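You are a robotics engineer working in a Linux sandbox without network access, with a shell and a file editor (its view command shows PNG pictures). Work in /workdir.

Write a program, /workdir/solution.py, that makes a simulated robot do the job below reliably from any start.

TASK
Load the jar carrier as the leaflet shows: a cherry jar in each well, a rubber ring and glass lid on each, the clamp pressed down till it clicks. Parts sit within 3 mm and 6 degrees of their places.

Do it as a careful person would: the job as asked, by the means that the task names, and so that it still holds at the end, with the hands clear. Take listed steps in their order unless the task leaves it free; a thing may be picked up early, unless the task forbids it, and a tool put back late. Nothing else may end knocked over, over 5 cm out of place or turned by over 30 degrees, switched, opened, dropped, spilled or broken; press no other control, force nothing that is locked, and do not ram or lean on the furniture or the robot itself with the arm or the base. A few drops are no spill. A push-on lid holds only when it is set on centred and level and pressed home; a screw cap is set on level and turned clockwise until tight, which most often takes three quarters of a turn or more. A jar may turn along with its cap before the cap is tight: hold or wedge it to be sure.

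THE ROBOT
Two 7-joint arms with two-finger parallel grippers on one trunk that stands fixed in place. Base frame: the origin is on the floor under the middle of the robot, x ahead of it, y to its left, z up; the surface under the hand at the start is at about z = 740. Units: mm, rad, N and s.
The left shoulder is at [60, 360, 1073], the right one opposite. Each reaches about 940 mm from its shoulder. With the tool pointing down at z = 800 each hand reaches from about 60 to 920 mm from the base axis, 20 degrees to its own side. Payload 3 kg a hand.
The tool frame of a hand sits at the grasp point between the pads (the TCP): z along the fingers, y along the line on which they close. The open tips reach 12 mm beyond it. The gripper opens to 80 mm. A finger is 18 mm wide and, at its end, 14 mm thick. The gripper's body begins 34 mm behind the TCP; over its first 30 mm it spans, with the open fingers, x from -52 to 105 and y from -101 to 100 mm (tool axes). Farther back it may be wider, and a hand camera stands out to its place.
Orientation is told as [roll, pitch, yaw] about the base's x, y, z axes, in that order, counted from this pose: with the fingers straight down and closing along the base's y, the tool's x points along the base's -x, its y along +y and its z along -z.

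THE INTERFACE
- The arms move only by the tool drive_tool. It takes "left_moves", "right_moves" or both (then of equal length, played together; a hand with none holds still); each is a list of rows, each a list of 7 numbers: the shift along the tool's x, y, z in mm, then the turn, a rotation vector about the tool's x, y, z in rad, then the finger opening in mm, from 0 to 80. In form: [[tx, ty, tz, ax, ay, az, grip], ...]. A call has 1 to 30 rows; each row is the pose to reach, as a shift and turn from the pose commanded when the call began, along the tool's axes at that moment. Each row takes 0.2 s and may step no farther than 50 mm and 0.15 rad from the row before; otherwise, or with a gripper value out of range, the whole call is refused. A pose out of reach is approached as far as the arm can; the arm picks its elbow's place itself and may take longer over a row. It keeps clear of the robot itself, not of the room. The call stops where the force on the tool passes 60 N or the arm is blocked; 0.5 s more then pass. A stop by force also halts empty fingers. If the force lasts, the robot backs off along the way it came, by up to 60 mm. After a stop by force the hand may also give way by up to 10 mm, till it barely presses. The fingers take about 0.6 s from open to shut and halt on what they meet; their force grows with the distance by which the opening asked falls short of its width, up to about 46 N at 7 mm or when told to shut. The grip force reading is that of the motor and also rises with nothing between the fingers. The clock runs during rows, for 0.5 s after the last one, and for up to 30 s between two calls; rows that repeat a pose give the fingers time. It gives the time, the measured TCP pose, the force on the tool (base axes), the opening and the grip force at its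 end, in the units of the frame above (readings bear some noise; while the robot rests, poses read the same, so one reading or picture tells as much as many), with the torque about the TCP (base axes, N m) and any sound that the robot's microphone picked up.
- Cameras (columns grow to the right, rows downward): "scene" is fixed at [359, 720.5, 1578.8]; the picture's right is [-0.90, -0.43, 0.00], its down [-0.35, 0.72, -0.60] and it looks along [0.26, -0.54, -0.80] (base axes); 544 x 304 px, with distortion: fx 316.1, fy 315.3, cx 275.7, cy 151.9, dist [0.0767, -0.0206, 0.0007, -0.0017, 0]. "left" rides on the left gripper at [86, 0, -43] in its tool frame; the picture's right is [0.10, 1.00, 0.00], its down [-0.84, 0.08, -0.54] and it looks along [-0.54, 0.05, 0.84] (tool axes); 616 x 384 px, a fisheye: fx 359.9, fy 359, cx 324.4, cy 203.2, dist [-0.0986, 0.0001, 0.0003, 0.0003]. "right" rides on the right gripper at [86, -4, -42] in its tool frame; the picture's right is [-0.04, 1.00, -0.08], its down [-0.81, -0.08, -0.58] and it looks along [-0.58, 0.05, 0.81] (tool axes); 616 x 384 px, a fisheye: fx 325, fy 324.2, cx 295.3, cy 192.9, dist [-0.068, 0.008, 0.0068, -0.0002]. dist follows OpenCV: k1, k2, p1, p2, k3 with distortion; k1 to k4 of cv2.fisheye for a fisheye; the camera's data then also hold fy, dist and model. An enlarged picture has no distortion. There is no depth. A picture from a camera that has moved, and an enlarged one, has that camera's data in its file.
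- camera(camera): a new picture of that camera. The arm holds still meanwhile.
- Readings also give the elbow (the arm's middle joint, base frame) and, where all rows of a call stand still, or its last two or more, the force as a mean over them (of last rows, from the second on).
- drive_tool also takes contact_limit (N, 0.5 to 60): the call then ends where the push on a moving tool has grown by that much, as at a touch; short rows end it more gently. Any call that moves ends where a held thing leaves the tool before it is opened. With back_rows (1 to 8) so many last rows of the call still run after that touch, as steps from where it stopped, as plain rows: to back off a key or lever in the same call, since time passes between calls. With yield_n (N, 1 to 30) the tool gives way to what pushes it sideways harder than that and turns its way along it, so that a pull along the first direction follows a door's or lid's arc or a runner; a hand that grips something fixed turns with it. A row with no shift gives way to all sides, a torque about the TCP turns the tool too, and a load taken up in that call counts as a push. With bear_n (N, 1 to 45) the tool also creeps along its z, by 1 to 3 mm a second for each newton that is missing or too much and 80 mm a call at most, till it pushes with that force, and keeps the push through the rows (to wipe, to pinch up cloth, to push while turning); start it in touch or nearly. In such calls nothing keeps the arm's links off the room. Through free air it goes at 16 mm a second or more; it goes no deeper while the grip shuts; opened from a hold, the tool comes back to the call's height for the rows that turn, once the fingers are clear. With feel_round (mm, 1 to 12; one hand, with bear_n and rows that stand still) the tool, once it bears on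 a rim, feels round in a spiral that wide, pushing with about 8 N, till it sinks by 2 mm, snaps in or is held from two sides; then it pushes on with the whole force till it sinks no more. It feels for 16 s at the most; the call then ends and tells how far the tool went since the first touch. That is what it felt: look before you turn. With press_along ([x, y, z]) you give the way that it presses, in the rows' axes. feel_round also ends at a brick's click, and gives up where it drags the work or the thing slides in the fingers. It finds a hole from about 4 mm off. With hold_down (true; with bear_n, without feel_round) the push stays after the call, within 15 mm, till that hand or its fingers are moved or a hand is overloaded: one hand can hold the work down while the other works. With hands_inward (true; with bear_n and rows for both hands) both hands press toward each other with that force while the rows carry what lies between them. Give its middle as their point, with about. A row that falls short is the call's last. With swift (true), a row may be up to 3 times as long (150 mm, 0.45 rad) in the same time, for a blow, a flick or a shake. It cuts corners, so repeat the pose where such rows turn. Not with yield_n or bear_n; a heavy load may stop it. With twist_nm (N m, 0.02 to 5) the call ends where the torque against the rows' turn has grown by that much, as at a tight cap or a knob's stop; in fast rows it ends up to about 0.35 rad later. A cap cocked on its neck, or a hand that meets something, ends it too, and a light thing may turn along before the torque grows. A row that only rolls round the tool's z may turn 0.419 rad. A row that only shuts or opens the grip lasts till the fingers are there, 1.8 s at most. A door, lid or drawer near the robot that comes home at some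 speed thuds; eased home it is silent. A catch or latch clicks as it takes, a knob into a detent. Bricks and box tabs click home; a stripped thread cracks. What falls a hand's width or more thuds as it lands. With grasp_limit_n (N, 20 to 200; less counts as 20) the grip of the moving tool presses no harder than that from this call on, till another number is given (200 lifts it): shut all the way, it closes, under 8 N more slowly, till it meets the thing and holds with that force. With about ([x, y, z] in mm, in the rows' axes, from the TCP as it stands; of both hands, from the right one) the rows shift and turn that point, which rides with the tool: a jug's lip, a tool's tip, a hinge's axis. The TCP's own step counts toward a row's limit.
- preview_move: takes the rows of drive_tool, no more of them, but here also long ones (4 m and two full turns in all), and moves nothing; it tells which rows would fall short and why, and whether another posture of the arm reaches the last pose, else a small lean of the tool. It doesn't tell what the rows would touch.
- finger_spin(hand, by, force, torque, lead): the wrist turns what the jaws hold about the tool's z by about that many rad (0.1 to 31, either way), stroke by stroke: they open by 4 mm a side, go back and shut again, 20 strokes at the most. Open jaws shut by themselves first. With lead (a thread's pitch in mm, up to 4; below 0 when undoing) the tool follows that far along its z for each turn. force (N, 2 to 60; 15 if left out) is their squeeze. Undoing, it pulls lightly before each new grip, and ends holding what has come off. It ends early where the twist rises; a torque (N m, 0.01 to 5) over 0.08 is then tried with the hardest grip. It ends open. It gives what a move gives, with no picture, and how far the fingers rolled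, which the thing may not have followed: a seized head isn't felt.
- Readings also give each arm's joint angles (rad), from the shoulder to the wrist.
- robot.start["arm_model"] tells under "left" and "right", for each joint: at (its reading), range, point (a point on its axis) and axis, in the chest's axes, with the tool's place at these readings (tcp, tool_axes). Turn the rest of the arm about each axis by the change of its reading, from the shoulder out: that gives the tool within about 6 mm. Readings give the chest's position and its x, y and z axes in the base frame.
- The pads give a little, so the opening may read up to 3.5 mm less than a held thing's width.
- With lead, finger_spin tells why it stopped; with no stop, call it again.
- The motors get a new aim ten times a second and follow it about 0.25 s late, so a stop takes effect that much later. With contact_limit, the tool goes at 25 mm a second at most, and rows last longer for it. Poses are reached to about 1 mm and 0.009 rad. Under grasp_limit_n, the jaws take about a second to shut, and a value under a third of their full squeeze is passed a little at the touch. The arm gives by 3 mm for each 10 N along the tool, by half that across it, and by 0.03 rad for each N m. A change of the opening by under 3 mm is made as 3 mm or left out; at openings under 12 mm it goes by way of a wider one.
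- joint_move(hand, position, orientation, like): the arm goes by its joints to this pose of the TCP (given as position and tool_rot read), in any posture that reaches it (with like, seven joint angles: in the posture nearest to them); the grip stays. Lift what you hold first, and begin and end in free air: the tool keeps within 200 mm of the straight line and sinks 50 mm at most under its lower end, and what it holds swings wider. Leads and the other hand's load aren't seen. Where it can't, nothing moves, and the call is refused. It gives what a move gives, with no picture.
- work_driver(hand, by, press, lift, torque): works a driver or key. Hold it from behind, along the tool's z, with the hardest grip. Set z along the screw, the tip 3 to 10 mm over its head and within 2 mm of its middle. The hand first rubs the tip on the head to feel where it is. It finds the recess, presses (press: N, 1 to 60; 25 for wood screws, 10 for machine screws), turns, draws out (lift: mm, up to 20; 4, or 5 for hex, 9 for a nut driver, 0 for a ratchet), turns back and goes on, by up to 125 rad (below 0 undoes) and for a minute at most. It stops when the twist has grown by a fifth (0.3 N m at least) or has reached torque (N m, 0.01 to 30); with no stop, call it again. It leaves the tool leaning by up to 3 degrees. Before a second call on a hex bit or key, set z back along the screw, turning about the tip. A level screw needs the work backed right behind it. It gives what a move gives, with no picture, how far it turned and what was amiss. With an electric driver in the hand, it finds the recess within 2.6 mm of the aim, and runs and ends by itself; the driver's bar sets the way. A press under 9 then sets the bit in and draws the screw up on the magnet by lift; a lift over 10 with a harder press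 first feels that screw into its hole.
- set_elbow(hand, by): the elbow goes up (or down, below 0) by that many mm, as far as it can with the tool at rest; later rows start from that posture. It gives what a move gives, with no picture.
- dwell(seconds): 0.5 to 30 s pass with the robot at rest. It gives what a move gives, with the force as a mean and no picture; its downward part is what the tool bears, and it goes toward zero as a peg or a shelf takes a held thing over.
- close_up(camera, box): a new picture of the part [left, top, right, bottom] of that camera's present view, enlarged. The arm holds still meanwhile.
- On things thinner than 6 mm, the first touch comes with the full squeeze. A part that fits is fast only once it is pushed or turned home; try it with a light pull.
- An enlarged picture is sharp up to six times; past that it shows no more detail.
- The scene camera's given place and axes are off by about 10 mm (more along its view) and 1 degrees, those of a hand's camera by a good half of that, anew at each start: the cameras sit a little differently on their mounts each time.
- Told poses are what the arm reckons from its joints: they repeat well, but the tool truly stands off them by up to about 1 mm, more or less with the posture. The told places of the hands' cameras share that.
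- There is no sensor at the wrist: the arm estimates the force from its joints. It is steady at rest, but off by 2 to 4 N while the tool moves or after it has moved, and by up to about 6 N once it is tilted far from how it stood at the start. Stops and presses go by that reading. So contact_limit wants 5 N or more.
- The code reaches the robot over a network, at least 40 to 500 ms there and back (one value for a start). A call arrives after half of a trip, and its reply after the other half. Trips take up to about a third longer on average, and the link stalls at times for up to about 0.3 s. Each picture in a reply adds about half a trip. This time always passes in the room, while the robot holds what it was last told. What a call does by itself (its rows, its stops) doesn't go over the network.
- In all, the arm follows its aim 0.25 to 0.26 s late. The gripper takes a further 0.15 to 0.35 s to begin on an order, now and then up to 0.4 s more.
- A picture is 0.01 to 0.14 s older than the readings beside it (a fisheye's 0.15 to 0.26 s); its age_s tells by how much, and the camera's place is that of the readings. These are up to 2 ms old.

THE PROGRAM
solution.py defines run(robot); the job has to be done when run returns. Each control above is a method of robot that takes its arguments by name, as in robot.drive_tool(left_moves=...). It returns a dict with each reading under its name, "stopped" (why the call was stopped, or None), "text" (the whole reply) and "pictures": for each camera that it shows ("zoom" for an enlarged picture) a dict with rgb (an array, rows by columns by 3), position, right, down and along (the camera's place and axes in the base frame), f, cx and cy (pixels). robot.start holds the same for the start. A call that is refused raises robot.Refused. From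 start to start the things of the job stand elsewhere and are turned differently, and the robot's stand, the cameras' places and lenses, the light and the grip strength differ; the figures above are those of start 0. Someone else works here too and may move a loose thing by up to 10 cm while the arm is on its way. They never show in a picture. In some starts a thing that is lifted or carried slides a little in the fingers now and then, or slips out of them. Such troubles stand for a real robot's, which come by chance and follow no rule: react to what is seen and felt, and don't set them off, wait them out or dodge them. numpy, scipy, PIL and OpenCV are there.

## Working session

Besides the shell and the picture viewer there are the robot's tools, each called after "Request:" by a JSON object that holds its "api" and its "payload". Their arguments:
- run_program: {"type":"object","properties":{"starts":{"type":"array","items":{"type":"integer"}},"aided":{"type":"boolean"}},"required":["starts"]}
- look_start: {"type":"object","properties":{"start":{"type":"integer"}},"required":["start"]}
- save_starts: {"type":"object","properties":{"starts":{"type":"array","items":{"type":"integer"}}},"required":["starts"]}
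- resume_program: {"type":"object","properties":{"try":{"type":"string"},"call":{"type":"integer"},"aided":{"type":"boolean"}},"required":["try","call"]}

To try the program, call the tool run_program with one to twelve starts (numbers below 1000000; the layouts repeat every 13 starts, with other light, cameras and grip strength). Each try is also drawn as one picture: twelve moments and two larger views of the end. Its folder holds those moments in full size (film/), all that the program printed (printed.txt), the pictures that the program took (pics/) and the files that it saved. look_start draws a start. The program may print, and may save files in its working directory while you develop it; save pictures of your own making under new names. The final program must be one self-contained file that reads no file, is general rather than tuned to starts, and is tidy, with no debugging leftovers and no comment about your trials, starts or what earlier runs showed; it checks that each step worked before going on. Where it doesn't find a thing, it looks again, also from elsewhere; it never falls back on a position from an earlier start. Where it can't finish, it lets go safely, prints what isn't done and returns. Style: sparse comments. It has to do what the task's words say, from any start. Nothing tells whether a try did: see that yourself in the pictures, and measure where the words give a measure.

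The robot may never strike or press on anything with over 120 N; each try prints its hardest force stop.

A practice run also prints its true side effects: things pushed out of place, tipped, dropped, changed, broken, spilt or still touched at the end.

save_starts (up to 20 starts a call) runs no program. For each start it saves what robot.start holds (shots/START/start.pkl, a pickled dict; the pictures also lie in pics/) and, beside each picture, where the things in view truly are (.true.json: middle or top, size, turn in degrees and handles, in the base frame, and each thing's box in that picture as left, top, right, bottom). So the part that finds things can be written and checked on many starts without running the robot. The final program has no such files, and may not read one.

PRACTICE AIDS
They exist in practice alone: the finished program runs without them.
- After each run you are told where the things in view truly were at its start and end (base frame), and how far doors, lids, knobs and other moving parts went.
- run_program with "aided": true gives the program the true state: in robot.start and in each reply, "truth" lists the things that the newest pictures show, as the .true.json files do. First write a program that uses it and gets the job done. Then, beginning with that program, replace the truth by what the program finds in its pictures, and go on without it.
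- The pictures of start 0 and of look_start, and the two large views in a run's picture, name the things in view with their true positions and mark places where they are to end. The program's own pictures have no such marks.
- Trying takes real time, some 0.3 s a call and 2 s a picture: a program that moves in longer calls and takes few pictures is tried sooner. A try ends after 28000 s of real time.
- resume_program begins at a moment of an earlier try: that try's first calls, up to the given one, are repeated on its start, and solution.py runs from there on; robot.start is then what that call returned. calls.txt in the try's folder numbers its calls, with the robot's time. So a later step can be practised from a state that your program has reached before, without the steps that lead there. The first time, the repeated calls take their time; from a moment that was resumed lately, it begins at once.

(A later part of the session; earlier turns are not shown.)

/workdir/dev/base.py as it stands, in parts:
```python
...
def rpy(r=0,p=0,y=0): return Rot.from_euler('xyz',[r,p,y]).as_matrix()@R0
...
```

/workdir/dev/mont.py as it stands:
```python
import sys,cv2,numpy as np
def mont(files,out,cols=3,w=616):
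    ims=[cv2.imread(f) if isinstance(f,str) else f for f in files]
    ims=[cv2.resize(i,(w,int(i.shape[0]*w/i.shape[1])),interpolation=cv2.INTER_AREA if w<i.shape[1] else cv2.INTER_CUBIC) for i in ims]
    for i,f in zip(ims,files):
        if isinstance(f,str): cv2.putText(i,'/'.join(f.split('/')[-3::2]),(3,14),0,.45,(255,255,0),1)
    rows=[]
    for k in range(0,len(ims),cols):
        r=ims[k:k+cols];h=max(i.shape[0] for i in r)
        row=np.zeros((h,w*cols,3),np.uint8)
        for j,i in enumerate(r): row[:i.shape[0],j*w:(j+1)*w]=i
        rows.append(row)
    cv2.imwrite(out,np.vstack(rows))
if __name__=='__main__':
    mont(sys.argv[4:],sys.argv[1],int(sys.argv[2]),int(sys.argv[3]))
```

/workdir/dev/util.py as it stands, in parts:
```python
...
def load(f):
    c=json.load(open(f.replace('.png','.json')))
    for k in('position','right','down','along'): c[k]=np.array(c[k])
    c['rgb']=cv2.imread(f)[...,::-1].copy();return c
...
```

```bash
cd /workdir; for s in 5 11; do tail -9 runs/009_start$s/calls.txt | tr '\n' ';'; echo; for f in $(ls runs/009_start$s/pics/*zoom.json | tail -9); do python -c "
import json,numpy as np;c=json.load(open('$f'));print('$f'[-13:],c['position'],c['along'],round(np.degrees(np.arctan2(c['along'][1],c['along'][0]))))"; done; done; cd dev; python -c "
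import pickle,numpy as np
for s in (0,2,3,4,6,9,10):
    out,T=pickle.load(open(f'../runs/009_start{s}/data.pkl','rb'))
    print(s,[(o['side'][0],round(np.degrees(np.arctan2(o['pic']['along'][1],o['pic']['along'][0]))),round(float(o['pic']['along'][2]),2),int(o['pic']['position'][2])) for o in out if o['tag']=='cal'])
"
```

```text
57 82.4 s close_up;58 85.8 s drive_tool;59 85.9 s close_up;60 88.9 s drive_tool;61 92.1 s drive_tool;62 92.3 s close_up;63 94.9 s drive_tool;64 95.0 s close_up;65 96.0 s drive_tool;
051_zoom.json [493.1, -164.9, 848.6] [0.3446, 0.4629, -0.8166] 53
059_zoom.json [344.7, 233.6, 1068.5] [0.4311, -0.4559, -0.7787] -47
061_zoom.json [151.7, 59.2, 1068.4] [0.4305, -0.4579, -0.7777] -47
064_zoom.json [281.9, 109.6, 908.4] [0.4306, -0.4579, -0.7777] -47
067_zoom.json [274.9, -18.0, 907.8] [0.4884, 0.3995, -0.7759] 39
071_zoom.json [413.8, 133.9, 908.1] [-0.3753, -0.5078, -0.7754] -126
073_zoom.json [426.1, -7.9, 908.2] [-0.5295, 0.3409, -0.7767] 147
077_zoom.json [268.7, 124.5, 957.7] [0.4301, -0.4608, -0.7763] -47
080_zoom.json [247.9, 421.6, 988.3] [0.3932, -0.4837, -0.7819] -51
10 11.1 s camera;11 13.3 s drive_tool;12 13.5 s camera;13 16.4 s drive_tool;14 16.6 s camera;15 18.8 s drive_tool;16 18.9 s camera;17 21.8 s drive_tool;18 24.0 s drive_tool;
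0 [('r', 23, -0.81, 1060), ('r', 23, -0.81, 1061), ('r', 23, -0.81, 901), ('r', -63, -0.81, 901), ('r', 103, -0.81, 901), ('r', -171, -0.81, 901), ('l', -45, -0.84, 1064), ('l', -45, -0.84, 1063), ('l', -45, -0.84, 904), ('l', 41, -0.84, 904), ('l', -125, -0.84, 904), ('l', 149, -0.84, 903)]
2 [('r', 27, -0.8, 1055), ('r', 27, -0.79, 1055), ('r', 27, -0.79, 895), ('r', -59, -0.8, 895), ('r', 107, -0.79, 895), ('r', -167, -0.79, 895), ('l', -42, -0.85, 1054), ('l', -42, -0.85, 1054), ('l', -42, -0.85, 893), ('l', 43, -0.85, 894), ('l', -123, -0.85, 894), ('l', 151, -0.85, 894)]
3 [('r', 28, -0.84, 1053), ('r', 28, -0.84, 1053), ('r', 28, -0.84, 892), ('r', -58, -0.84, 892), ('r', 108, -0.84, 893), ('r', -167, -0.84, 892), ('l', -24, -0.78, 1053), ('l', -24, -0.78, 1052), ('l', -24, -0.78, 893), ('l', 62, -0.78, 892), ('l', -104, -0.78, 892), ('l', 170, -0.78, 892)]
4 [('r', 32, -0.86, 1065), ('r', 32, -0.86, 1065), ('r', 32, -0.86, 905), ('r', -54, -0.86, 905), ('r', 112, -0.86, 905), ('r', -162, -0.86, 905), ('l', -29, -0.81, 1066), ('l', -29, -0.81, 1065), ('l', -29, -0.81, 906), ('l', 57, -0.81, 906), ('l', -109, -0.81, 906), ('l', 165, -0.81, 906)]
6 [('r', 44, -0.81, 1062), ('r', 44, -0.8, 1062), ('r', 44, -0.81, 903), ('r', -41, -0.81, 902), ('r', 124, -0.81, 902), ('r', -150, -0.81, 903), ('l', -48, -0.79, 1065), ('l', -48, -0.79, 1065), ('l', -48, -0.79, 904), ('l', 38, -0.79, 905), ('l', -128, -0.79, 905), ('l', 146, -0.79, 905)]
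9 [('r', 52, -0.86, 1062), ('r', 52, -0.86, 1061), ('r', 52, -0.86, 901), ('r', -34, -0.86, 902), ('r', 131, -0.86, 902), ('r', -143, -0.86, 903), ('l', -28, -0.79, 1064), ('l', -28, -0.79, 1064), ('l', -28, -0.79, 904), ('l', 58, -0.78, 904), ('l', -109, -0.79, 904), ('l', 166, -0.78, 903)]
10 [('r', 22, -0.82, 1072), ('r', 22, -0.82, 1071), ('r', 22, -0.82, 911), ('r', -64, -0.82, 912), ('r', 102, -0.82, 911), ('r', -172, -0.82, 911), ('l', -42, -0.87, 1069), ('l', -42, -0.87, 1070), ('l', -42, -0.87, 909), ('l', 44, -0.87, 910), ('l', -122, -0.87, 909), ('l', 152, -0.87, 910)]ls: cannot access 'runs/009_start11/pics/*zoom.json': No such file or directory
```

View /workdir/runs/009_start11/film.png

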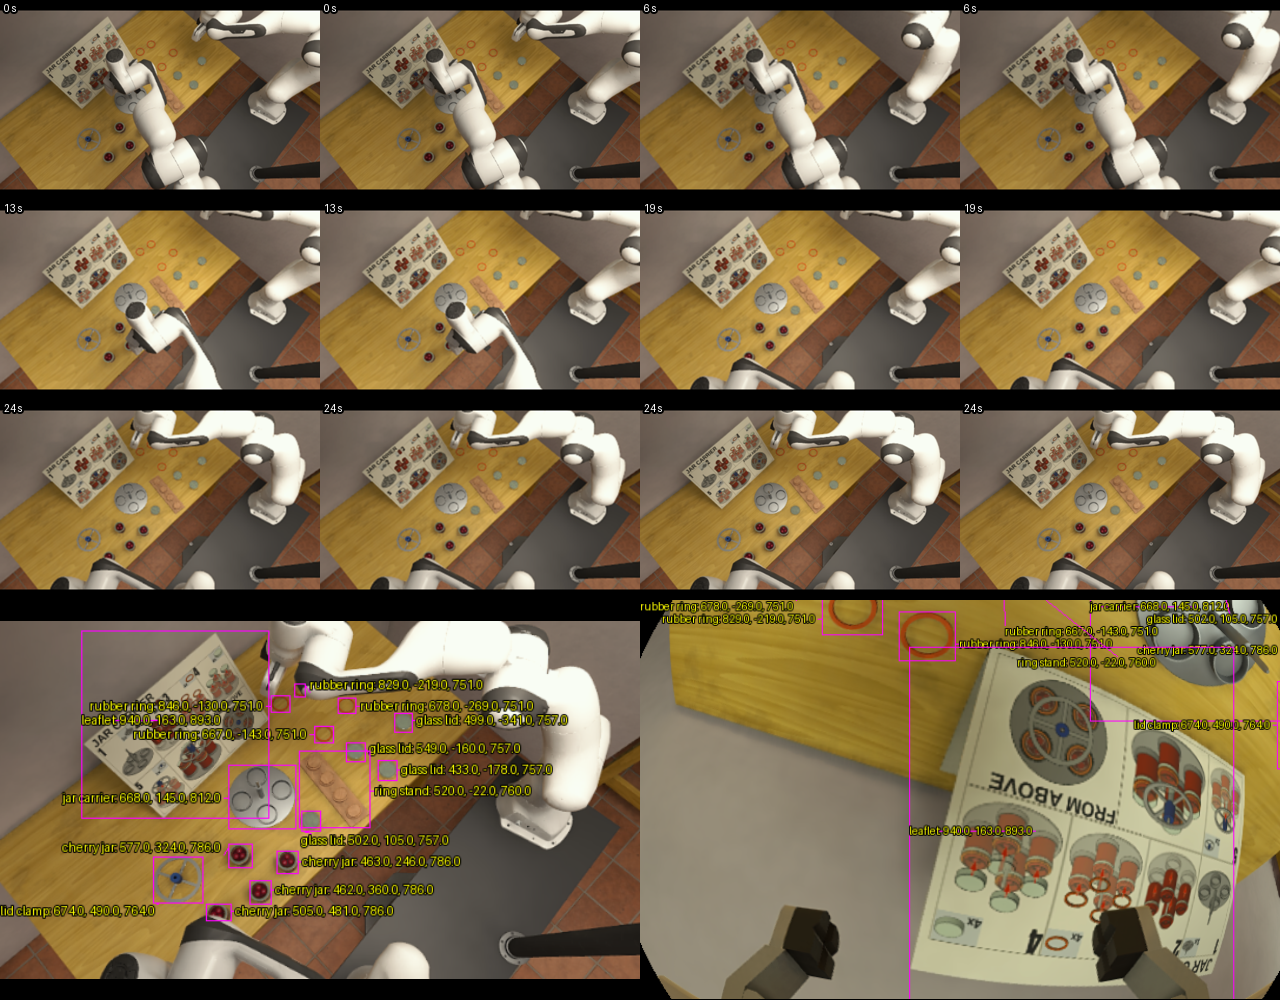

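```bash
cd /workdir; cat runs/009_start11/printed.txt | head -3; for s in 11 5 2; do for f in $(ls runs/009_start$s/pics/*_[lr]*t.json ); do python -c "
import json,numpy as np;c=json.load(open('$f'));print('$f'[-14:],c['position'],c['along'])"; done; echo; done; ls runs/009_start11/pics | tr '\n' ' '
```

```text
Traceback (most recent call last):
/000_left.json [567.9, 156.2, 1075.0] [0.5444, 0.007, -0.8388]
000_right.json [448.7, -337.0, 1080.2] [0.6044, -0.0259, -0.7962]
002_right.json [471.9, -43.4, 1161.2] [0.6046, -0.0265, -0.7961]
004_right.json [471.9, -43.6, 1161.2] [0.6045, -0.0261, -0.7962]
007_right.json [667.1, -354.3, 1190.7] [0.7819, -0.0262, -0.6228]
009_right.json [471.6, -414.0, 1161.4] [0.6043, -0.0262, -0.7963]
/011_left.json [475.2, 278.0, 1161.1] [0.5444, 0.0068, -0.8388]
/014_left.json [278.1, 277.9, 1180.7] [0.3215, 0.0079, -0.9469]
/016_left.json [475.1, 598.0, 1161.3] [0.5457, 0.0063, -0.838]
/019_left.json [278.1, 597.5, 1180.5] [0.3204, 0.0075, -0.9473]

/000_left.json [353.4, 352.5, 1079.8] [0.6278, 0.0137, -0.7782]
000_right.json [321.0, -44.1, 1114.9] [0.5713, 0.056, -0.8189]
002_right.json [473.3, -27.2, 1164.2] [0.5715, 0.0562, -0.8187]
004_right.json [277.5, -27.6, 1184.5] [0.3499, 0.0584, -0.9349]
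007_right.json [474.1, -337.6, 1164.0] [0.5724, 0.0568, -0.818]
009_right.json [277.0, -397.3, 1184.3] [0.3513, 0.055, -0.9346]
/011_left.json [476.3, 277.0, 1163.7] [0.6278, 0.0138, -0.7783]
/014_left.json [279.6, 277.0, 1182.8] [0.4163, 0.0116, -0.9092]
/016_left.json [476.6, 596.7, 1163.0] [0.6285, 0.0155, -0.7776]
/019_left.json [279.7, 596.2, 1182.4] [0.4179, 0.0163, -0.9084]

/000_left.json [415.6, 353.6, 1089.5] [0.518, 0.0465, -0.8541]
000_right.json [450.6, -102.8, 1087.1] [0.6047, 0.0508, -0.7948]
002_right.json [476.0, -33.6, 1162.7] [0.6043, 0.0509, -0.7952]
004_right.json [278.6, -34.5, 1181.5] [0.3904, 0.0543, -0.919]
007_right.json [475.4, -344.6, 1162.5] [0.6068, 0.0513, -0.7932]
009_right.json [278.4, -403.9, 1182.3] [0.3886, 0.0529, -0.9199]
/011_left.json [471.2, 277.4, 1161.4] [0.5178, 0.0467, -0.8542]
/014_left.json [274.3, 277.3, 1181.6] [0.2938, 0.0512, -0.9545]
/016_left.json [472.3, 598.1, 1161.7] [0.5184, 0.0486, -0.8538]
/019_left.json [274.6, 597.8, 1182.1] [0.2918, 0.0481, -0.9553]

000_left.json 000_left.png 000_right.json 000_right.png 000_scene.json 000_scene.png 002_right.json 002_right.png 004_right.json 004_right.png 007_right.json 007_right.png 009_right.json 009_right.png 011_left.json 011_left.png 014_left.json 014_left.png 016_left.json 016_left.png 019_left.json 019_left.png 
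```

```bash
cd /workdir/dev; cat > vis.py <<'E'
import cv2
import numpy as np
from scipy.optimize import least_squares
from scipy.spatial.transform import Rotation

UP = np.array([0.0, 0.0, 1.0])


def turn(vector):
    return Rotation.from_rotvec(vector).as_matrix()


def unit(angle):
    return np.stack([np.cos(angle), np.sin(angle), np.zeros_like(angle)], -1)


def wrap(angle, period=2 * np.pi):
    return (angle + period / 2) % period - period / 2


def gap(a, b):
    return np.hypot(a[0] - b[0], a[1] - b[1])


class View:
    """A picture with its camera's pose; fix corrects the told pose, in the camera's axes."""

    def __init__(self, picture, fix=np.zeros(6)):
        self.picture = picture
        self.told_p = np.array(picture["position"], float)
        axes = np.array([picture["right"], picture["down"], picture["along"]]).T
        self.told_R = Rotation.from_matrix(axes).as_matrix()
        self.correct(fix)
        rgb = cv2.GaussianBlur(np.asarray(picture["rgb"], np.float32), (0, 0), 1.0)
        self.log = np.log(rgb + 12)

    def correct(self, fix):
        self.p = self.told_p + self.told_R @ fix[:3]
        self.R = self.told_R @ turn(fix[3:])

    def project(self, points):
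        c = self.picture
        x, y, z = np.moveaxis((points - self.p) @ self.R, -1, 0)
        if c.get("model") == "fisheye":
            r = np.hypot(x, y) + 1e-9
            t = np.arctan2(r, z)
            bent = t * (1 + sum(k * t ** (2 * i + 2) for i, k in enumerate(c["dist"])))
            k = np.where(t < 1.0, bent, 9.0) / r
        else:
            k = 1 / np.maximum(z, 1e-3)
        return np.stack([c["cx"] + c["f"] * k * x, c["cy"] + c.get("fy", c["f"]) * k * y], -1)

    def sample(self, uv):
        uv = np.clip(uv, -9, 9999).astype(np.float32)
        return cv2.remap(self.log, uv[..., 0], uv[..., 1], cv2.INTER_LINEAR, borderValue=(np.nan,) * 3)
E
cat > t_mos.py <<'E'
from vis import *
import pickle,warnings;warnings.simplefilter('ignore')
from mont import mont
X,Y=np.mgrid[170:1150:2.5,-600:950:2.5]
ims=[]
for s in (0,3,7,12):
    out,T=pickle.load(open(f'../runs/009_start{s}/data.pkl','rb'))
    V=[View(o['pic']) for o in out if o['tag']=='survey']
    O=np.array([v.sample(v.project(np.stack([X,Y,X*0+743],-1))) for v in V])
    M=np.nanmedian(O,0);ims.append(np.nan_to_num(np.exp(M)-12).clip(0,255).astype('u1')[::-1,::-1,::-1].copy())
    t=np.nanmedian(M[80:240,150:450].reshape(-1,3),0);D=M-t
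    a=D[...,0]-D[...,1];b=D[...,2]-D[...,0];print(np.exp(t)-12)
    for f in (a,b): ims.append(cv2.applyColorMap(np.nan_to_num(f*160+80).clip(0,255).astype('u1')[::-1,::-1].copy(),cv2.COLORMAP_JET))
mont(ims,'../pics/a.png',3,560)
E
python t_mos.py
```

```text
[161.70494 140.3066   90.61864]
[149.11679 122.54932  68.78816]
[152.15193 101.34371  75.69472]
[171.40182 119.96326  91.83214]
```

View /workdir/pics/a.png

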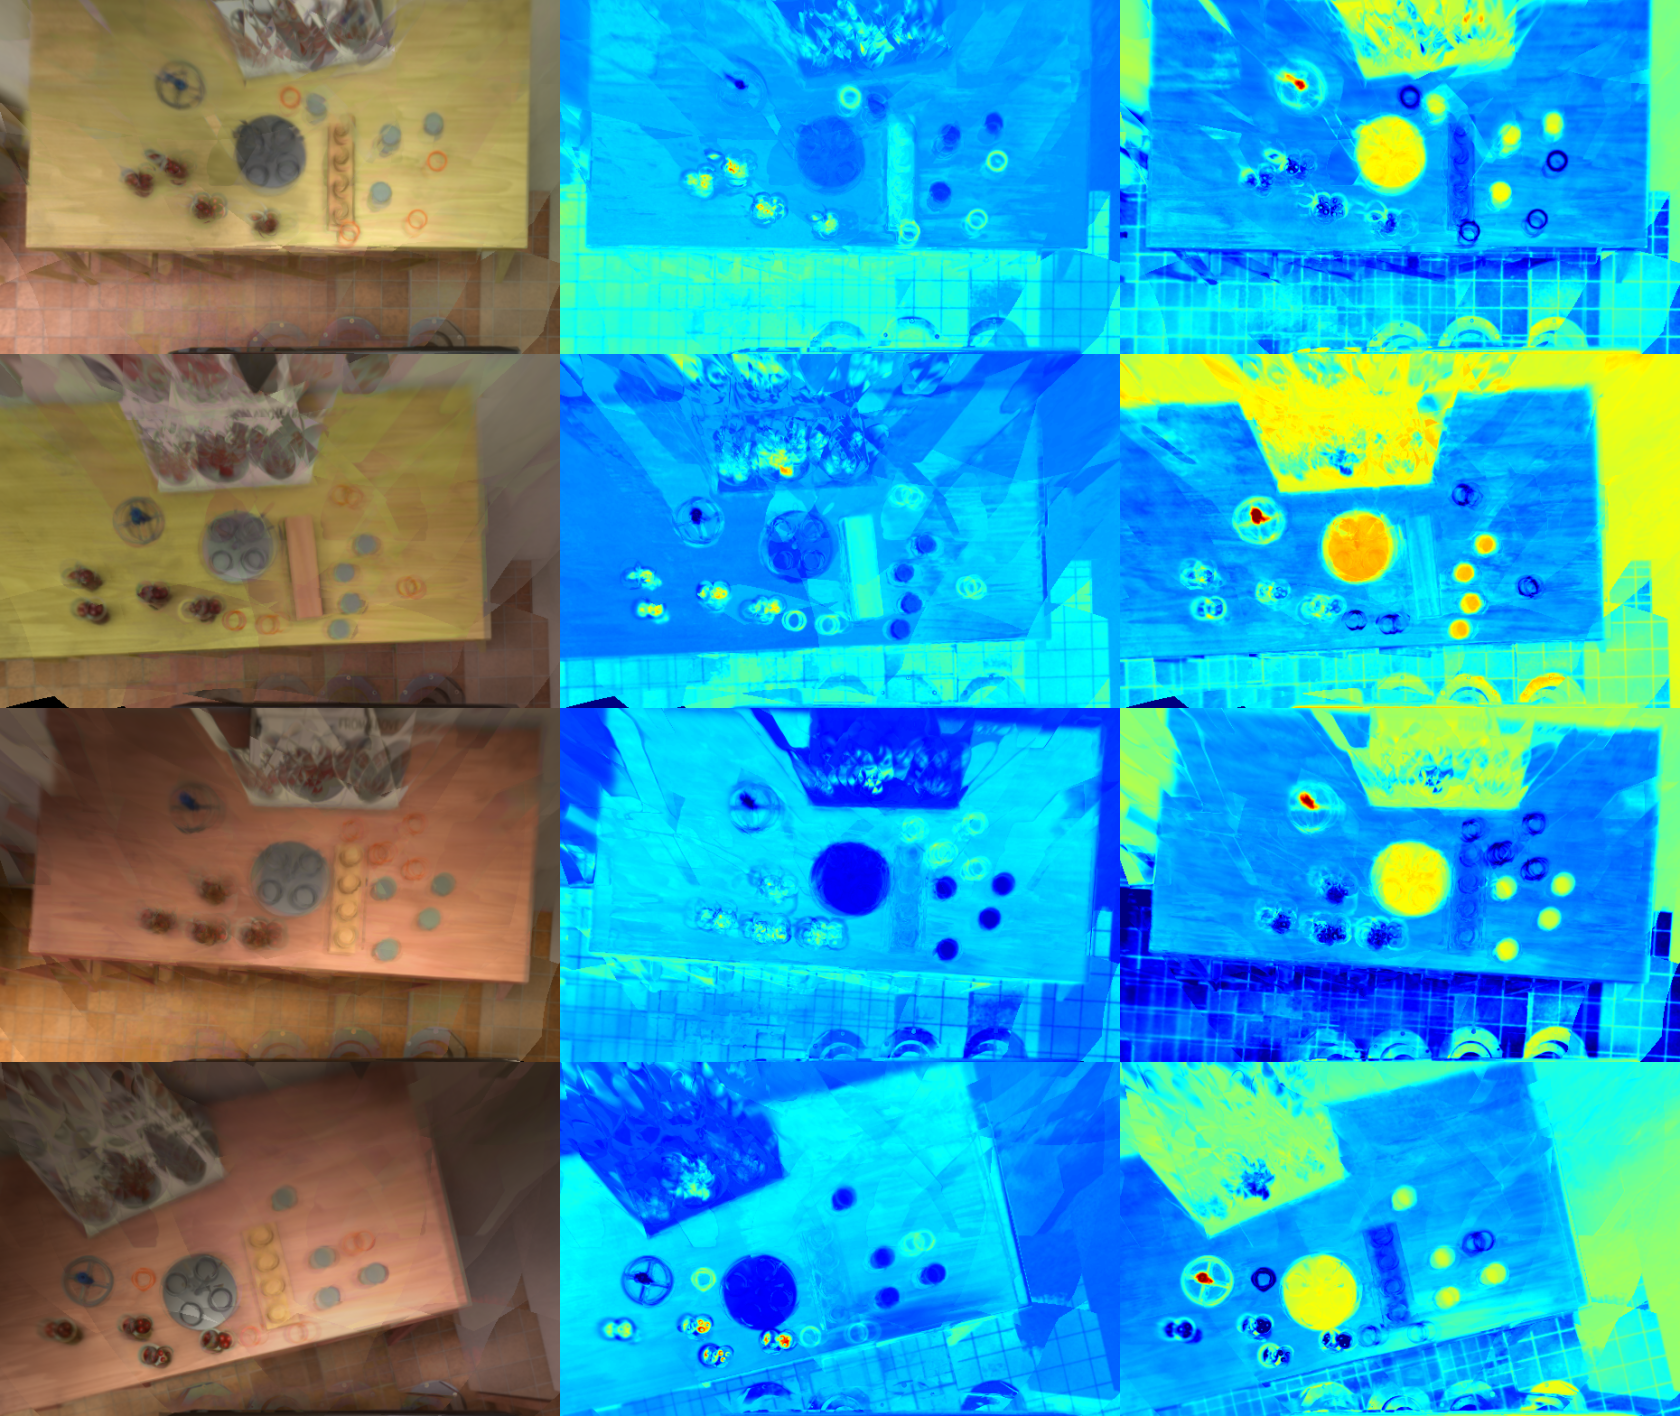

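```bash
cd /workdir/dev; cat >> vis.py <<'E'


RED = np.array([1.0, -0.7, -0.3])
GREY = np.array([-1.0, 0.3, 0.7])
ANY = np.zeros(3)


def circle(eye, r, z, colour=ANY, side=0, centre=(0, 0), count=90):
    """Edge points (place, outward normal, colour inside); side 1 keeps the half that faces the eye."""
    out = unit(np.arange(count) * 2 * np.pi / count)
    points = r * out + [centre[0], centre[1], z]
    facing = np.sum((eye - points) * out, 1)
    return np.c_[points, out, np.tile(colour, (count, 1))][side * facing >= 0]


def ring_edges(eye, G=(28, 22.5, 3)):
    a, b, h = G
    return [circle(eye, a, 0, RED, 1), circle(eye, a, h, RED, -1),
            circle(eye, b, h, -RED, 1), circle(eye, b, 0, -RED, -1)]


def frame(pose):
    """A pose is x, y, z of the foot, tilt about x and y, yaw, scale."""
    return turn([pose[3], pose[4], 0]) @ turn(pose[5] * UP) * pose[6]


def trace(view, shape, pose, reach):
    """Looks for each edge point within reach mm of where the pose puts it."""
    M = frame(pose)
    edges = np.vstack(shape(np.linalg.solve(M, view.p - pose[:3])))
    points, out = edges[:, :3] @ M.T + pose[:3], edges[:, 3:6] @ M.T
    uv = view.project(points)
    along = view.project(points + np.cross(M[:, 2], out) * 0.1) - uv
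    normal = along[:, ::-1] * [1, -1] / (np.linalg.norm(along, axis=1, keepdims=True) + 1e-9)
    normal *= np.sign(np.sum(normal * (view.project(points + out * 0.1) - uv), 1))[:, None]
    per_mm = view.picture["f"] / np.linalg.norm(points.mean(0) - view.p)
    n = max(3, int(reach * per_mm))
    steps = np.arange(-n - 2, n + 3)
    line = uv[:, None] + steps[:, None] * normal[:, None]
    across = normal[:, None, ::-1] * [1, -1]
    profile = sum(view.sample(line + k * across) for k in (-2, 0, 2)) / 3
    slope = profile[:, 2:] - profile[:, :-2]
    signed = np.einsum("nkc,nc->nk", slope, edges[:, 6:])
    response = np.where(edges[:, 6:].any(1)[:, None], signed, np.linalg.norm(slope, axis=2) / 2)
    seen = np.isfinite(response[:, n - 1:n + 4]).all(1)
    response = np.nan_to_num(response)
    best = np.argmax(response[:, 1:-1] * np.exp(-(steps[2:-2] / n) ** 2), 1) + 1
    a, b, c = (response[np.arange(len(best)), best + k] for k in (-1, 0, 1))
    offset = best - n - 1 + np.clip((c - a) / (2 * np.maximum(2 * b - a - c, 1e-6)), -1, 1)
    strong = seen & (b > 0.02)
    return edges[strong, :3], (uv + offset[:, None] * normal)[strong], normal[strong] / per_mm, seen.sum(), len(seen)


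def fit(views, shape, pose, spread, reaches=(5, 2.5, 1.2), fix=None):
    """Fits a pose, and with fix also the camera's correction, to the edges in the views.
    Gives the pose, the share of the visible edge points that agree, and the correction."""
    start = np.r_[pose, [] if fix is None else fix]
    spread = np.asarray(spread, float)
    free = np.flatnonzero(spread)
    x = start.copy()

    def errors(values):
        x[free] = start[free] + values * spread[free]
        M = frame(x)
        parts = []
        for view, (model, uv, normal, _, _) in zip(views, traces):
            if fix is not None:
                view.correct(x[7:])
            parts.append(np.sum((view.project(model @ M.T + x[:3]) - uv) * normal, 1))
        return np.concatenate(parts)

    values = np.zeros(len(free))
    for reach in reaches:
        traces = [trace(view, shape, x[:7], reach) for view in views]
        values = least_squares(lambda v: np.r_[errors(v), 0.3 * v], values, loss="cauchy",
                               f_scale=reach / 6, max_nfev=25).x
        error = errors(values)
    seen = max(sum(t[3] for t in traces), 0.25 * sum(t[4] for t in traces))
    return x[:7], np.sum(np.abs(error) < 0.45) / seen, x[7:]
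E
cat > draw.py <<'E'
import cv2,numpy as np
def draw(v,shape,pose,frame,txt=''):
    im=np.ascontiguousarray(v.picture['rgb'][...,::-1]).copy();M=frame(pose)
    im[np.isnan(v.log[...,0])]//=2
    e=np.vstack(shape(np.linalg.solve(M,v.p-pose[:3])))
    for u in v.project(e[:,:3]@M.T+pose[:3]):
        if abs(u).max()<5000: cv2.circle(im,tuple((u*8).round().astype(int).tolist()),12,(0,255,0),-1,cv2.LINE_AA,3)
    cv2.putText(im,txt,(4,24),0,.8,(255,255,0),2);return im
E
cat > t_cal.py <<'E'
from vis import *
import pickle,time
np.set_printoptions(precision=2,suppress=True,linewidth=200)
F={}
for s in (0,2,3,4,6,7,8,9,10,12):
    out,T=pickle.load(open(f'../runs/009_start{s}/data.pkl','rb'))
    C=[t for t in T if t['name']=='jar carrier'][0];sc=C['size'][0]/200;Z=C['foot_top_z'][0]
    for side in ('left','right'):
        O=[o for o in out if o['tag']=='cal' and o['side']==side]
        if not O: continue
        V=[View(o['pic']) for o in O];P=O[0]['P'];t=time.time()
        p,q,fix=fit(V,ring_edges,np.r_[P[:2],Z,0,0,0,sc],[20,20,20,0,0,0,.1,6,6,6,.012,.012,.012],(14,10,5,2.5,1.2,.8),np.zeros(6))
        F[s,side]=fix;d=V[0].told_R@fix[:3]
        print(s,side,p[:3]-np.r_[P[:2],Z],round(p[6]/sc,4),round(q,2),fix[:3],fix[3:]*57.3,'dz',round(d[2],2),round(time.time()-t,1),'resid',[np.round(np.linalg.norm(fit([v],ring_edges,p,[5,5,5,0,0,0,0])[0][:3]-p[:3]),2).item() for v in V])
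pickle.dump(F,open('fix.pkl','wb'))
E
python t_cal.py
```

```text
0 left [ 0.13 -0.15 -2.6 ] 0.9885 0.2 [ 3.67 -6.61  0.04] [-0.51 -0.85 -0.03] dz -3.62 0.4 resid [4.18, 2.3, 0.46, 0.57, 0.34, 0.49]
0 right [ 0.18 -0.22 -1.22] 0.9512 0.2 [-5.63  4.02  0.63] [2.02 1.15 2.44] dz 1.32 0.5 resid [5.22, 15.32, 0.52, 0.2, 1.19, 0.08]
2 left [ 0.05  0.38 -3.72] 1.0333 0.19 [-6.2   6.34  0.15] [1.93 0.86 1.17] dz 2.86 0.4 resid [4.61, 5.04, 1.25, 0.23, 1.49, 0.83]
2 right [0.5  0.47 8.37] 0.9982 0.25 [ -0.4   -0.8  -11.47] [-0.63  0.21 -0.24] dz 8.63 0.4 resid [1.53, 1.19, 1.81, 1.9, 0.55, 1.28]
3 left [ 0.47  0.37 -3.45] 0.9984 0.21 [ 6.   -6.74 -0.03] [-0.04 -0.79  0.32] dz -4.11 0.4 resid [2.13, 2.71, 1.31, 0.88, 0.53, 0.5]
3 right [ 0.23  0.98 -8.34] 0.9918 0.18 [  5.28 -11.83  -1.03] [-0.37 -0.76 -0.46] dz -4.95 0.4 resid [3.47, 1.73, 0.8, 0.44, 1.06, 1.23]
4 left [  0.63   0.26 -10.98] 1.0198 0.16 [  6.82 -14.21  -0.8 ] [-0.67 -0.4  -0.55] dz -7.7 0.5 resid [2.72, 4.45, 0.6, 0.89, 3.25, 2.65]
4 right [0.85 0.36 3.74] 0.7579 0.33 [-1.11  3.37  0.84] [0.17 0.53 1.  ] dz 0.98 0.2 resid [0.92, 1.43, 0.43, 0.33, 1.78, 0.34]
6 left [-0.55 -0.32  1.06] 0.9899 0.19 [6.85 0.76 0.71] [-0.51 -0.71 -0.36] dz 0.2 0.5 resid [5.26, 1.56, 1.25, 0.8, 0.93, 0.31]
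6 right [-0.09 -0.25 -2.87] 0.9916 0.19 [ 8.66 -0.04 -0.46] [-0.52 -1.22  0.28] dz 0.21 0.4 resid [5.13, 2.16, 0.8, 1.13, 0.63, 0.91]
7 right [ -7.24   2.06 -11.46] 0.9991 0.16 [1.63 3.7  0.2 ] [ 2.83  0.08 -0.76] dz 1.99 0.4 resid [2.48, 3.14, 1.21, 1.89, 4.33, 3.76]
8 left [-0.55  0.08 -0.29] 0.7628 0.35 [-0.03 -0.49 10.1 ] [0.07 0.26 0.45] dz -8.78 0.3 resid [1.09, 0.34, 0.47, 0.82, 1.26, 0.89]
8 right [0.16 0.5  6.69] 0.7616 0.34 [-0.75  7.85  1.04] [ 0.52  0.05 -0.13] dz 3.22 0.2 resid [1.13, 0.79, 0.22, 0.62, 1.29, 0.95]
9 left [ 0.4  -0.01 17.06] 0.7638 0.31 [-4.33  6.58  1.25] [ 0.48  0.01 -0.59] dz 3.44 0.3 resid [1.38, 0.41, 0.36, 0.42, 2.02, 0.5]
9 right [ 0.26  0.61 -2.07] 1.0039 0.18 [-1.53 -3.6  -1.55] [-0.5  -0.18  0.32] dz -0.56 0.4 resid [1.06, 0.55, 0.53, 0.64, 0.71, 0.4]
10 left [ 1.17 -0.18  0.99] 1.0028 0.12 [-23.32   3.23   2.49] [ 0.37  3.55 -1.97] dz -2.91 0.5 resid [2.7, 9.34, 7.17, 7.64, 1.66, 2.97]
10 right [ 0.8  -0.36 -1.47] 0.9773 0.2 [ 4.9  11.45  0.18] [ 2.64 -1.09 -0.16] dz 6.42 0.4 resid [1.14, 2.75, 1.09, 0.5, 1.27, 0.72]
12 left [  0.05  -0.22 -16.41] 1.0265 0.18 [-18.75  -4.22  -1.39] [-0.06  2.68 -1.15] dz -1.46 0.5 resid [6.5, 2.82, 1.78, 1.31, 0.52, 1.92]
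12 right [ 1.19 -0.55 -0.09] 0.9796 0.15 [-0.15 -5.83 -0.19] [0.11 0.1  1.94] dz -3.4 0.4 resid [1.89, 2.01, 0.96, 2.03, 1.1, 0.47]
```

```bash
cd /workdir/dev; sed -i 's/slope = profile\[:, 2:\] - profile\[:, :-2\]/slope = profile[:, :-2] - profile[:, 2:]/' vis.py; python t_cal.py
```

```text
0 left [  0.01  -0.23 -60.02] 1.0017 0.99 [  1.16 -31.16  45.6 ] [-0.45 -0.18 -0.17] dz -55.21 0.2 resid [0.2, 0.58, 0.27, 0.28, 0.4, 0.12]
0 right [ 0.22 -0.08 -8.03] 1.0004 1.0 [ 2.64 -9.23  0.09] [ 0.79 -0.38  0.28] dz -5.18 0.2 resid [0.27, 0.4, 0.18, 0.09, 0.15, 0.15]
2 left [  0.41   0.6  -45.52] 0.9969 1.0 [ -1.25 -27.1   47.15] [ 0.01 -0.2  -0.86] dz -54.37 0.2 resid [0.18, 0.66, 0.57, 0.21, 0.36, 0.34]
2 right [ 0.48  0.59 23.68] 0.9988 1.0 [ -0.05  14.92 -23.4 ] [-0.59  0.34 -0.19] dz 27.6 0.2 resid [0.58, 0.45, 0.2, 0.39, 0.37, 0.15]
3 left [ 0.54  0.2  -5.91] 1.0044 1.0 [ 3.71 -0.96  1.51] [ 0.18 -0.    0.41] dz -1.75 0.2 resid [0.33, 0.92, 0.22, 0.03, 0.17, 0.15]
3 right [   0.06    1.   -101.76] 1.0024 1.0 [ -6.02 -54.63  74.56] [ 0.02  0.23 -0.65] dz -92.39 0.2 resid [0.55, 0.23, 0.19, 0.54, 0.52, 0.37]
4 left [  0.32   0.45 -15.36] 1.0032 1.0 [ -0.04 -14.5    9.59] [ 0.4  -0.3   0.74] dz -16.27 0.2 resid [1.38, 0.11, 0.21, 0.38, 0.1, 0.12]
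4 right [ 0.81  0.3  25.17] 0.9989 1.0 [ -1.04  14.09 -17.87] [0.18 0.53 0.99] dz 22.54 0.2 resid [0.16, 0.08, 0.22, 0.09, 0.2, 0.14]
6 left [-0.6  -0.61 61.89] 1.0031 1.0 [  2.8   34.54 -49.91] [-0.12  0.01 -0.19] dz 60.67 0.2 resid [0.05, 0.27, 0.13, 0.21, 0.15, 0.13]
6 right [-0.04 -0.4   6.23] 1.0011 1.0 [ 2.03  1.74 -9.16] [-0.07 -0.5   0.42] dz 8.38 0.2 resid [0.16, 0.28, 0.22, 0.12, 0.09, 0.36]
7 right [-0.34 -1.12 -5.83] 0.9985 1.0 [ 1.57 -1.32 -0.34] [0.35 0.09 0.28] dz -0.35 0.2 resid [0.6, 0.14, 0.04, 0.06, 0.09, 0.09]
8 left [ -0.68   0.18 -50.77] 0.9986 1.0 [  4.   -27.42  52.55] [0.08 0.26 0.46] dz -59.22 0.2 resid [0.34, 0.44, 0.35, 0.15, 0.26, 0.38]
8 right [0.08 0.51 4.16] 0.9971 1.0 [-1.07  6.39  2.92] [ 0.51  0.08 -0.15] dz 0.83 0.2 resid [0.5, 0.43, 0.56, 0.14, 0.2, 0.17]
9 left [ 0.48 -0.   40.97] 1.0006 1.0 [ -6.61  21.28 -17.34] [ 0.52  0.02 -0.6 ] dz 27.24 0.2 resid [0.34, 0.59, 0.07, 0.2, 0.23, 0.19]
9 right [ 0.32  0.69 -6.19] 1.001 1.0 [-1.08  0.99  2.64] [-0.41 -0.47  0.28] dz -1.79 0.2 resid [0.18, 0.04, 0.2, 0.11, 0.42, 0.11]
10 left [ 0.62 -0.21 -0.76] 0.9975 1.0 [-6.85 -0.32  8.77] [0.07 0.44 0.14] dz -8.46 0.2 resid [0.16, 0.44, 0.26, 0.35, 0.52, 0.18]
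10 right [  0.54  -0.21 -56.54] 0.9993 1.0 [ -3.6  -36.14  44.76] [-0.86 -0.24 -0.02] dz -57.41 0.2 resid [0.34, 0.31, 0.27, 0.18, 0.17, 0.26]
12 left [ 0.05 -0.14 -8.18] 0.9973 1.0 [-3.79 -5.93 -0.22] [-0.24 -0.07  0.03] dz -3.09 0.2 resid [0.26, 0.31, 0.19, 0.19, 0.16, 0.23]
12 right [ 0.72 -0.54 -0.08] 0.999 0.99 [ 5.39  0.17 -6.07] [ 0.65  0.29 -0.14] dz 4.93 0.2 resid [0.29, 0.6, 0.18, 0.59, 0.32, 0.14]
```

```bash
cd /workdir/dev; python - <<'E'
s=open('vis.py').read()
a=s.index('class View:');b=s.index('    def project(')
s=s[:a]+'''def camera_axes(picture):
    return Rotation.from_matrix(np.array([picture["right"], picture["down"], picture["along"]]).T).as_matrix()


class View:
    """A picture with the poses of its camera and tool; fix corrects the camera's told mount."""

    def __init__(self, picture, mount, fix):
        self.picture, self.mount = picture, mount
        self.tool_R = camera_axes(picture) @ mount[1].T
        self.tool_p = picture["position"] - self.tool_R @ mount[0]
        self.correct(fix)
        rgb = cv2.GaussianBlur(np.asarray(picture["rgb"], np.float32), (0, 0), 1.0)
        self.log = np.log(rgb + 12)

    def correct(self, fix):
        self.p = self.tool_p + self.tool_R @ (self.mount[0] + fix[:3])
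        self.R = self.tool_R @ turn(fix[3:]) @ self.mount[1]

'''+s[b:]
open('vis.py','w').write(s)
E
cat > ds.py <<'E'
import pickle,os,numpy as np
from base import rpy
from vis import *
np.set_printoptions(precision=2,suppress=True,linewidth=200)
STARTS=(0,2,3,4,6,7,8,9,10,12)
def data(s,View=View):
    out,T=pickle.load(open(f'../runs/009_start{s}/data.pkl','rb'));st=pickle.load(open(f'../shots/{s}/start.pkl','rb'))
    C=[t for t in T if t['name']=='jar carrier'][0];sc=C['size'][0]/200;Z=C['foot_top_z'][0]
    F=pickle.load(open('fix.pkl','rb'))
    for side in('left','right'):
        R=rpy(*st[side+'_tool_rot']);c=st['pictures'][side];m=(R.T@(c['position']-st[side+'_position']),R.T@camera_axes(c))
        O=[o for o in out if o['tag']=='cal' and o['side']==side]
        if (s,side,1) not in F:
            fix=None
            if O:
                V=[View(o['pic'],m,np.zeros(6)) for o in O];P=O[0]['P']
                p,q,fix=fit(V,ring_edges,np.r_[P[:2],Z,0,0,0,sc],[20,20,20,0,0,0,.1,6,6,0,.012,.012,.012],(14,10,5,2.5,1.2,.8),np.zeros(6))
                fix[2]=p[2]-Z;print(s,side,p[:2]-P[:2],fix[:3],fix[3:]*57.3,p[6]/sc)
            F[s,side,1]=fix;pickle.dump(F,open('fix.pkl','wb'))
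        for o in out:
            if o['side']==side: o['cal']=F[s,side,1] is not None;o['v']=View(o['pic'],m,F[s,side,1] if o['cal'] else np.zeros(6))
    return out,T,sc,Z
E
cat > t_geo.py <<'E'
from ds import *
from draw import draw
from mont import mont
from functools import partial
def lid(eye,G): return [circle(eye,G[0],G[1],GREY)]
def jar(eye,G): return [circle(eye,G[0],G[1]),circle(eye,G[0],G[2],side=1),circle(eye,G[3],G[1],side=1),circle(eye,G[4],G[5],side=1)]
def wells(G): return G*unit(np.pi/4+np.arange(4)*np.pi/2)
def carrier(eye,G):
    e=[circle(eye,G[0],5,GREY,-1,count=180),circle(eye,G[0],5,ANY,1,count=180)]
    for w in wells(G[1]): e+=[circle(eye,G[2],G[3],centre=w),circle(eye,G[4],G[3],centre=w),circle(eye,G[5],5,side=-1,centre=w)]
    return e
def clamp(eye,G): return [circle(eye,G[0],G[1],GREY,-1),circle(eye,G[0],G[1],ANY,1),circle(eye,G[2],G[1],-GREY,1),circle(eye,G[2],G[1],ANY,-1),circle(eye,G[3],G[4],GREY,-1),circle(eye,G[5],G[4],count=30)]
D={s:data(s) for s in STARTS};ims=[]
for tag,sh,G,name in (('lid',lid,[28,14],'glass lid'),('jar',jar,[28,62,55,21,26,0],'cherry jar'),('carrier',carrier,[100,63.6,30,17,32,28.5],'jar carrier'),('clamp',clamp,[67,3,57,14,28,4.5],'lid clamp')):
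    G=np.array(G,float);I=[]
    for s in STARTS:
        out,T,sc,Z=D[s]
        for o in out:
            if o['tag']==tag and o['cal']:
                t=min([t for t in T if t['name']==name],key=lambda t:gap(t['centre'],o['P']))
                I.append([o['v'],np.r_[o['P'][:2],Z,0,0,np.radians(t['yaw']),sc]])
    for it in range(4):
        R=[fit([v],partial(sh,G=G),p,[5,5,0,0,0,.05*(tag=='carrier'),0],(2.5,1.2)) for v,p in I]
        J=[];E=[]
        for (v,_),(p,q,_) in zip(I,R):
            M=frame(p);eye=np.linalg.solve(M,v.p-p[:3]);m,uv,n,_,_=trace(v,partial(sh,G=G),p,2 if it<2 else 1.2)
            e0=np.vstack(sh(eye,G))[:,:3];idx=[np.flatnonzero((e0==k).all(1))[0] for k in m]
            f=lambda P:np.sum((v.project(P@M.T+p[:3])-uv)*n,1)
            try: J.append(np.array([(f(np.vstack(sh(eye,G+1e-4*d))[idx,:3])-f(m))/1e-4 for d in np.eye(len(G))]).T);E.append(f(m))
            except Exception: pass
        J=np.vstack(J);E=np.concatenate(E);G=G+least_squares(lambda d:E+J@d,G*0,loss='cauchy',f_scale=.2).x
    d=np.array([r[0]-i[1] for r,i in zip(R,I)]);print(tag,G,'rms',d[:,:2].std(0),abs(d[:,:2]).max(),'q',np.array([r[1] for r in R]))
    ims+=[draw(I[k][0],partial(sh,G=G),R[k][0],frame) for k in ((1,13,27,39) if tag=='jar' else (1,5) if tag=='carrier' else (3,))]
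mont(ims,'../pics/a.png',4,480)
E
python t_geo.py
```

```text
0 left [-0.01 -0.27] [ 1.77  0.76 -4.71] [ 0.18 -0.49 -0.06] 1.001378647306708
0 right [ 0.23 -0.08] [ 7.32  3.37 -2.81] [0.12 0.83 0.38] 1.0003734894259666
2 left [0.27 0.46] [-1.19  1.06  8.9 ] [ 0.6  -0.06 -0.63] 0.9971458995688454
2 right [0.46 0.61] [ 2.38 -1.95 -3.97] [-0.14 -0.63 -0.34] 0.9992364408790407
3 left [0.54 0.19] [-0.21  3.72 -4.16] [-0.25  0.18  0.32] 1.0043747529241847
3 right [0.17 0.86] [ 4.93  3.08 -9.63] [ 0.16  0.1  -0.68] 1.001936270863824
4 left [0.32 0.43] [6.21 0.02 0.93] [-0.2   0.38  0.77] 1.0032867323417267
4 right [0.81 0.31] [-3.12 -1.04  2.61] [-0.95  0.18  0.59] 0.9990890861552912
6 left [-0.57 -0.45] [3.2  0.4  1.11] [ 0.11 -0.1  -0.15] 1.0032352435632315
6 right [-0.02 -0.39] [ 3.95  2.24 -2.13] [ 0.16 -0.08  0.63] 1.00095978836128
7 right [-0.34 -1.11] [ 1.32  1.56 -5.49] [-0.22  0.37  0.16] 0.9985518596944944
8 left [-0.66  0.13] [-4.94 -0.63  8.35] [-0.45  0.1   0.26] 0.9983836351541975
8 right [0.08 0.51] [-6.9  -1.49  3.33] [-0.01  0.5  -0.22] 0.997130508539631
9 left [0.41 0.03] [-6.16 -3.84 13.7 ] [ 0.38  0.54 -0.43] 1.000851142272924
9 right [0.32 0.68] [-2.2  -1.03 -4.41] [ 0.26 -0.4   0.49] 1.0010240893525966
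10 left [ 0.62 -0.21] [-3.73 -6.21  7.7 ] [-0.46  0.04 -0.1 ] 0.9975914377783869
10 right [ 0.62 -0.25] [ 4.45 -2.31  0.88] [ 0.27 -0.81  0.13] 0.9990747032188918
12 left [ 0.05 -0.13] [ 5.18 -3.62 -5.09] [ 0.05 -0.24  0.06] 0.9972508698413648
12 right [ 0.73 -0.55] [ 3.48  5.38 -5.02] [-0.16  0.64 -0.3 ] 0.9989541916841989
lid [27.76 13.82] rms [0.46 0.38] 1.24999654154243 q [0.99 1.   1.   1.   0.99 0.97 1.   0.93 0.99 0.98 0.99 0.98 0.97 1.   0.98 1.   1.   0.9  1.   0.86 0.97 1.   0.99 1.   0.99 1.   0.98 1.   1.   0.98 0.97 0.98 0.97 0.8  1.   0.84 1.   1.   1.
 0.98]
jar [28.03 62.03 54.92 22.32 25.93  3.24] rms [0.5 0.6] 1.834643943016431 q [0.98 0.98 0.98 0.97 0.97 0.99 0.97 0.96 0.95 0.81 0.95 0.82 0.99 0.97 0.98 0.97 0.99 0.99 0.94 0.97 0.98 0.98 0.99 0.98 0.69 0.26 0.8  0.23 0.5  0.32 0.98 0.92 0.98 0.97 0.98 0.98 0.97 0.97 0.98
 0.97 0.97 0.97 0.99 0.98 0.99 0.98 0.98 0.99 0.95 0.96 0.93 0.97 0.98 0.98]
carrier [99.11 62.33 29.91 15.69 29.95 27.17] rms [0.41 0.75] 1.9208849946780333 q [0.45 0.48 0.51 0.38 0.49 0.37 0.47 0.43 0.42 0.38 0.52 0.59 0.33 0.3  0.38 0.53 0.49 0.46 0.42 0.44 0.48 0.47 0.38 0.44 0.41 0.38 0.4 ]
clamp [66.95  2.97 56.68 13.73 28.1   4.35] rms [0.59 0.86] 1.4369861171204548 q [0.74 0.98 0.92 0.73 0.98 0.98 0.98]
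```

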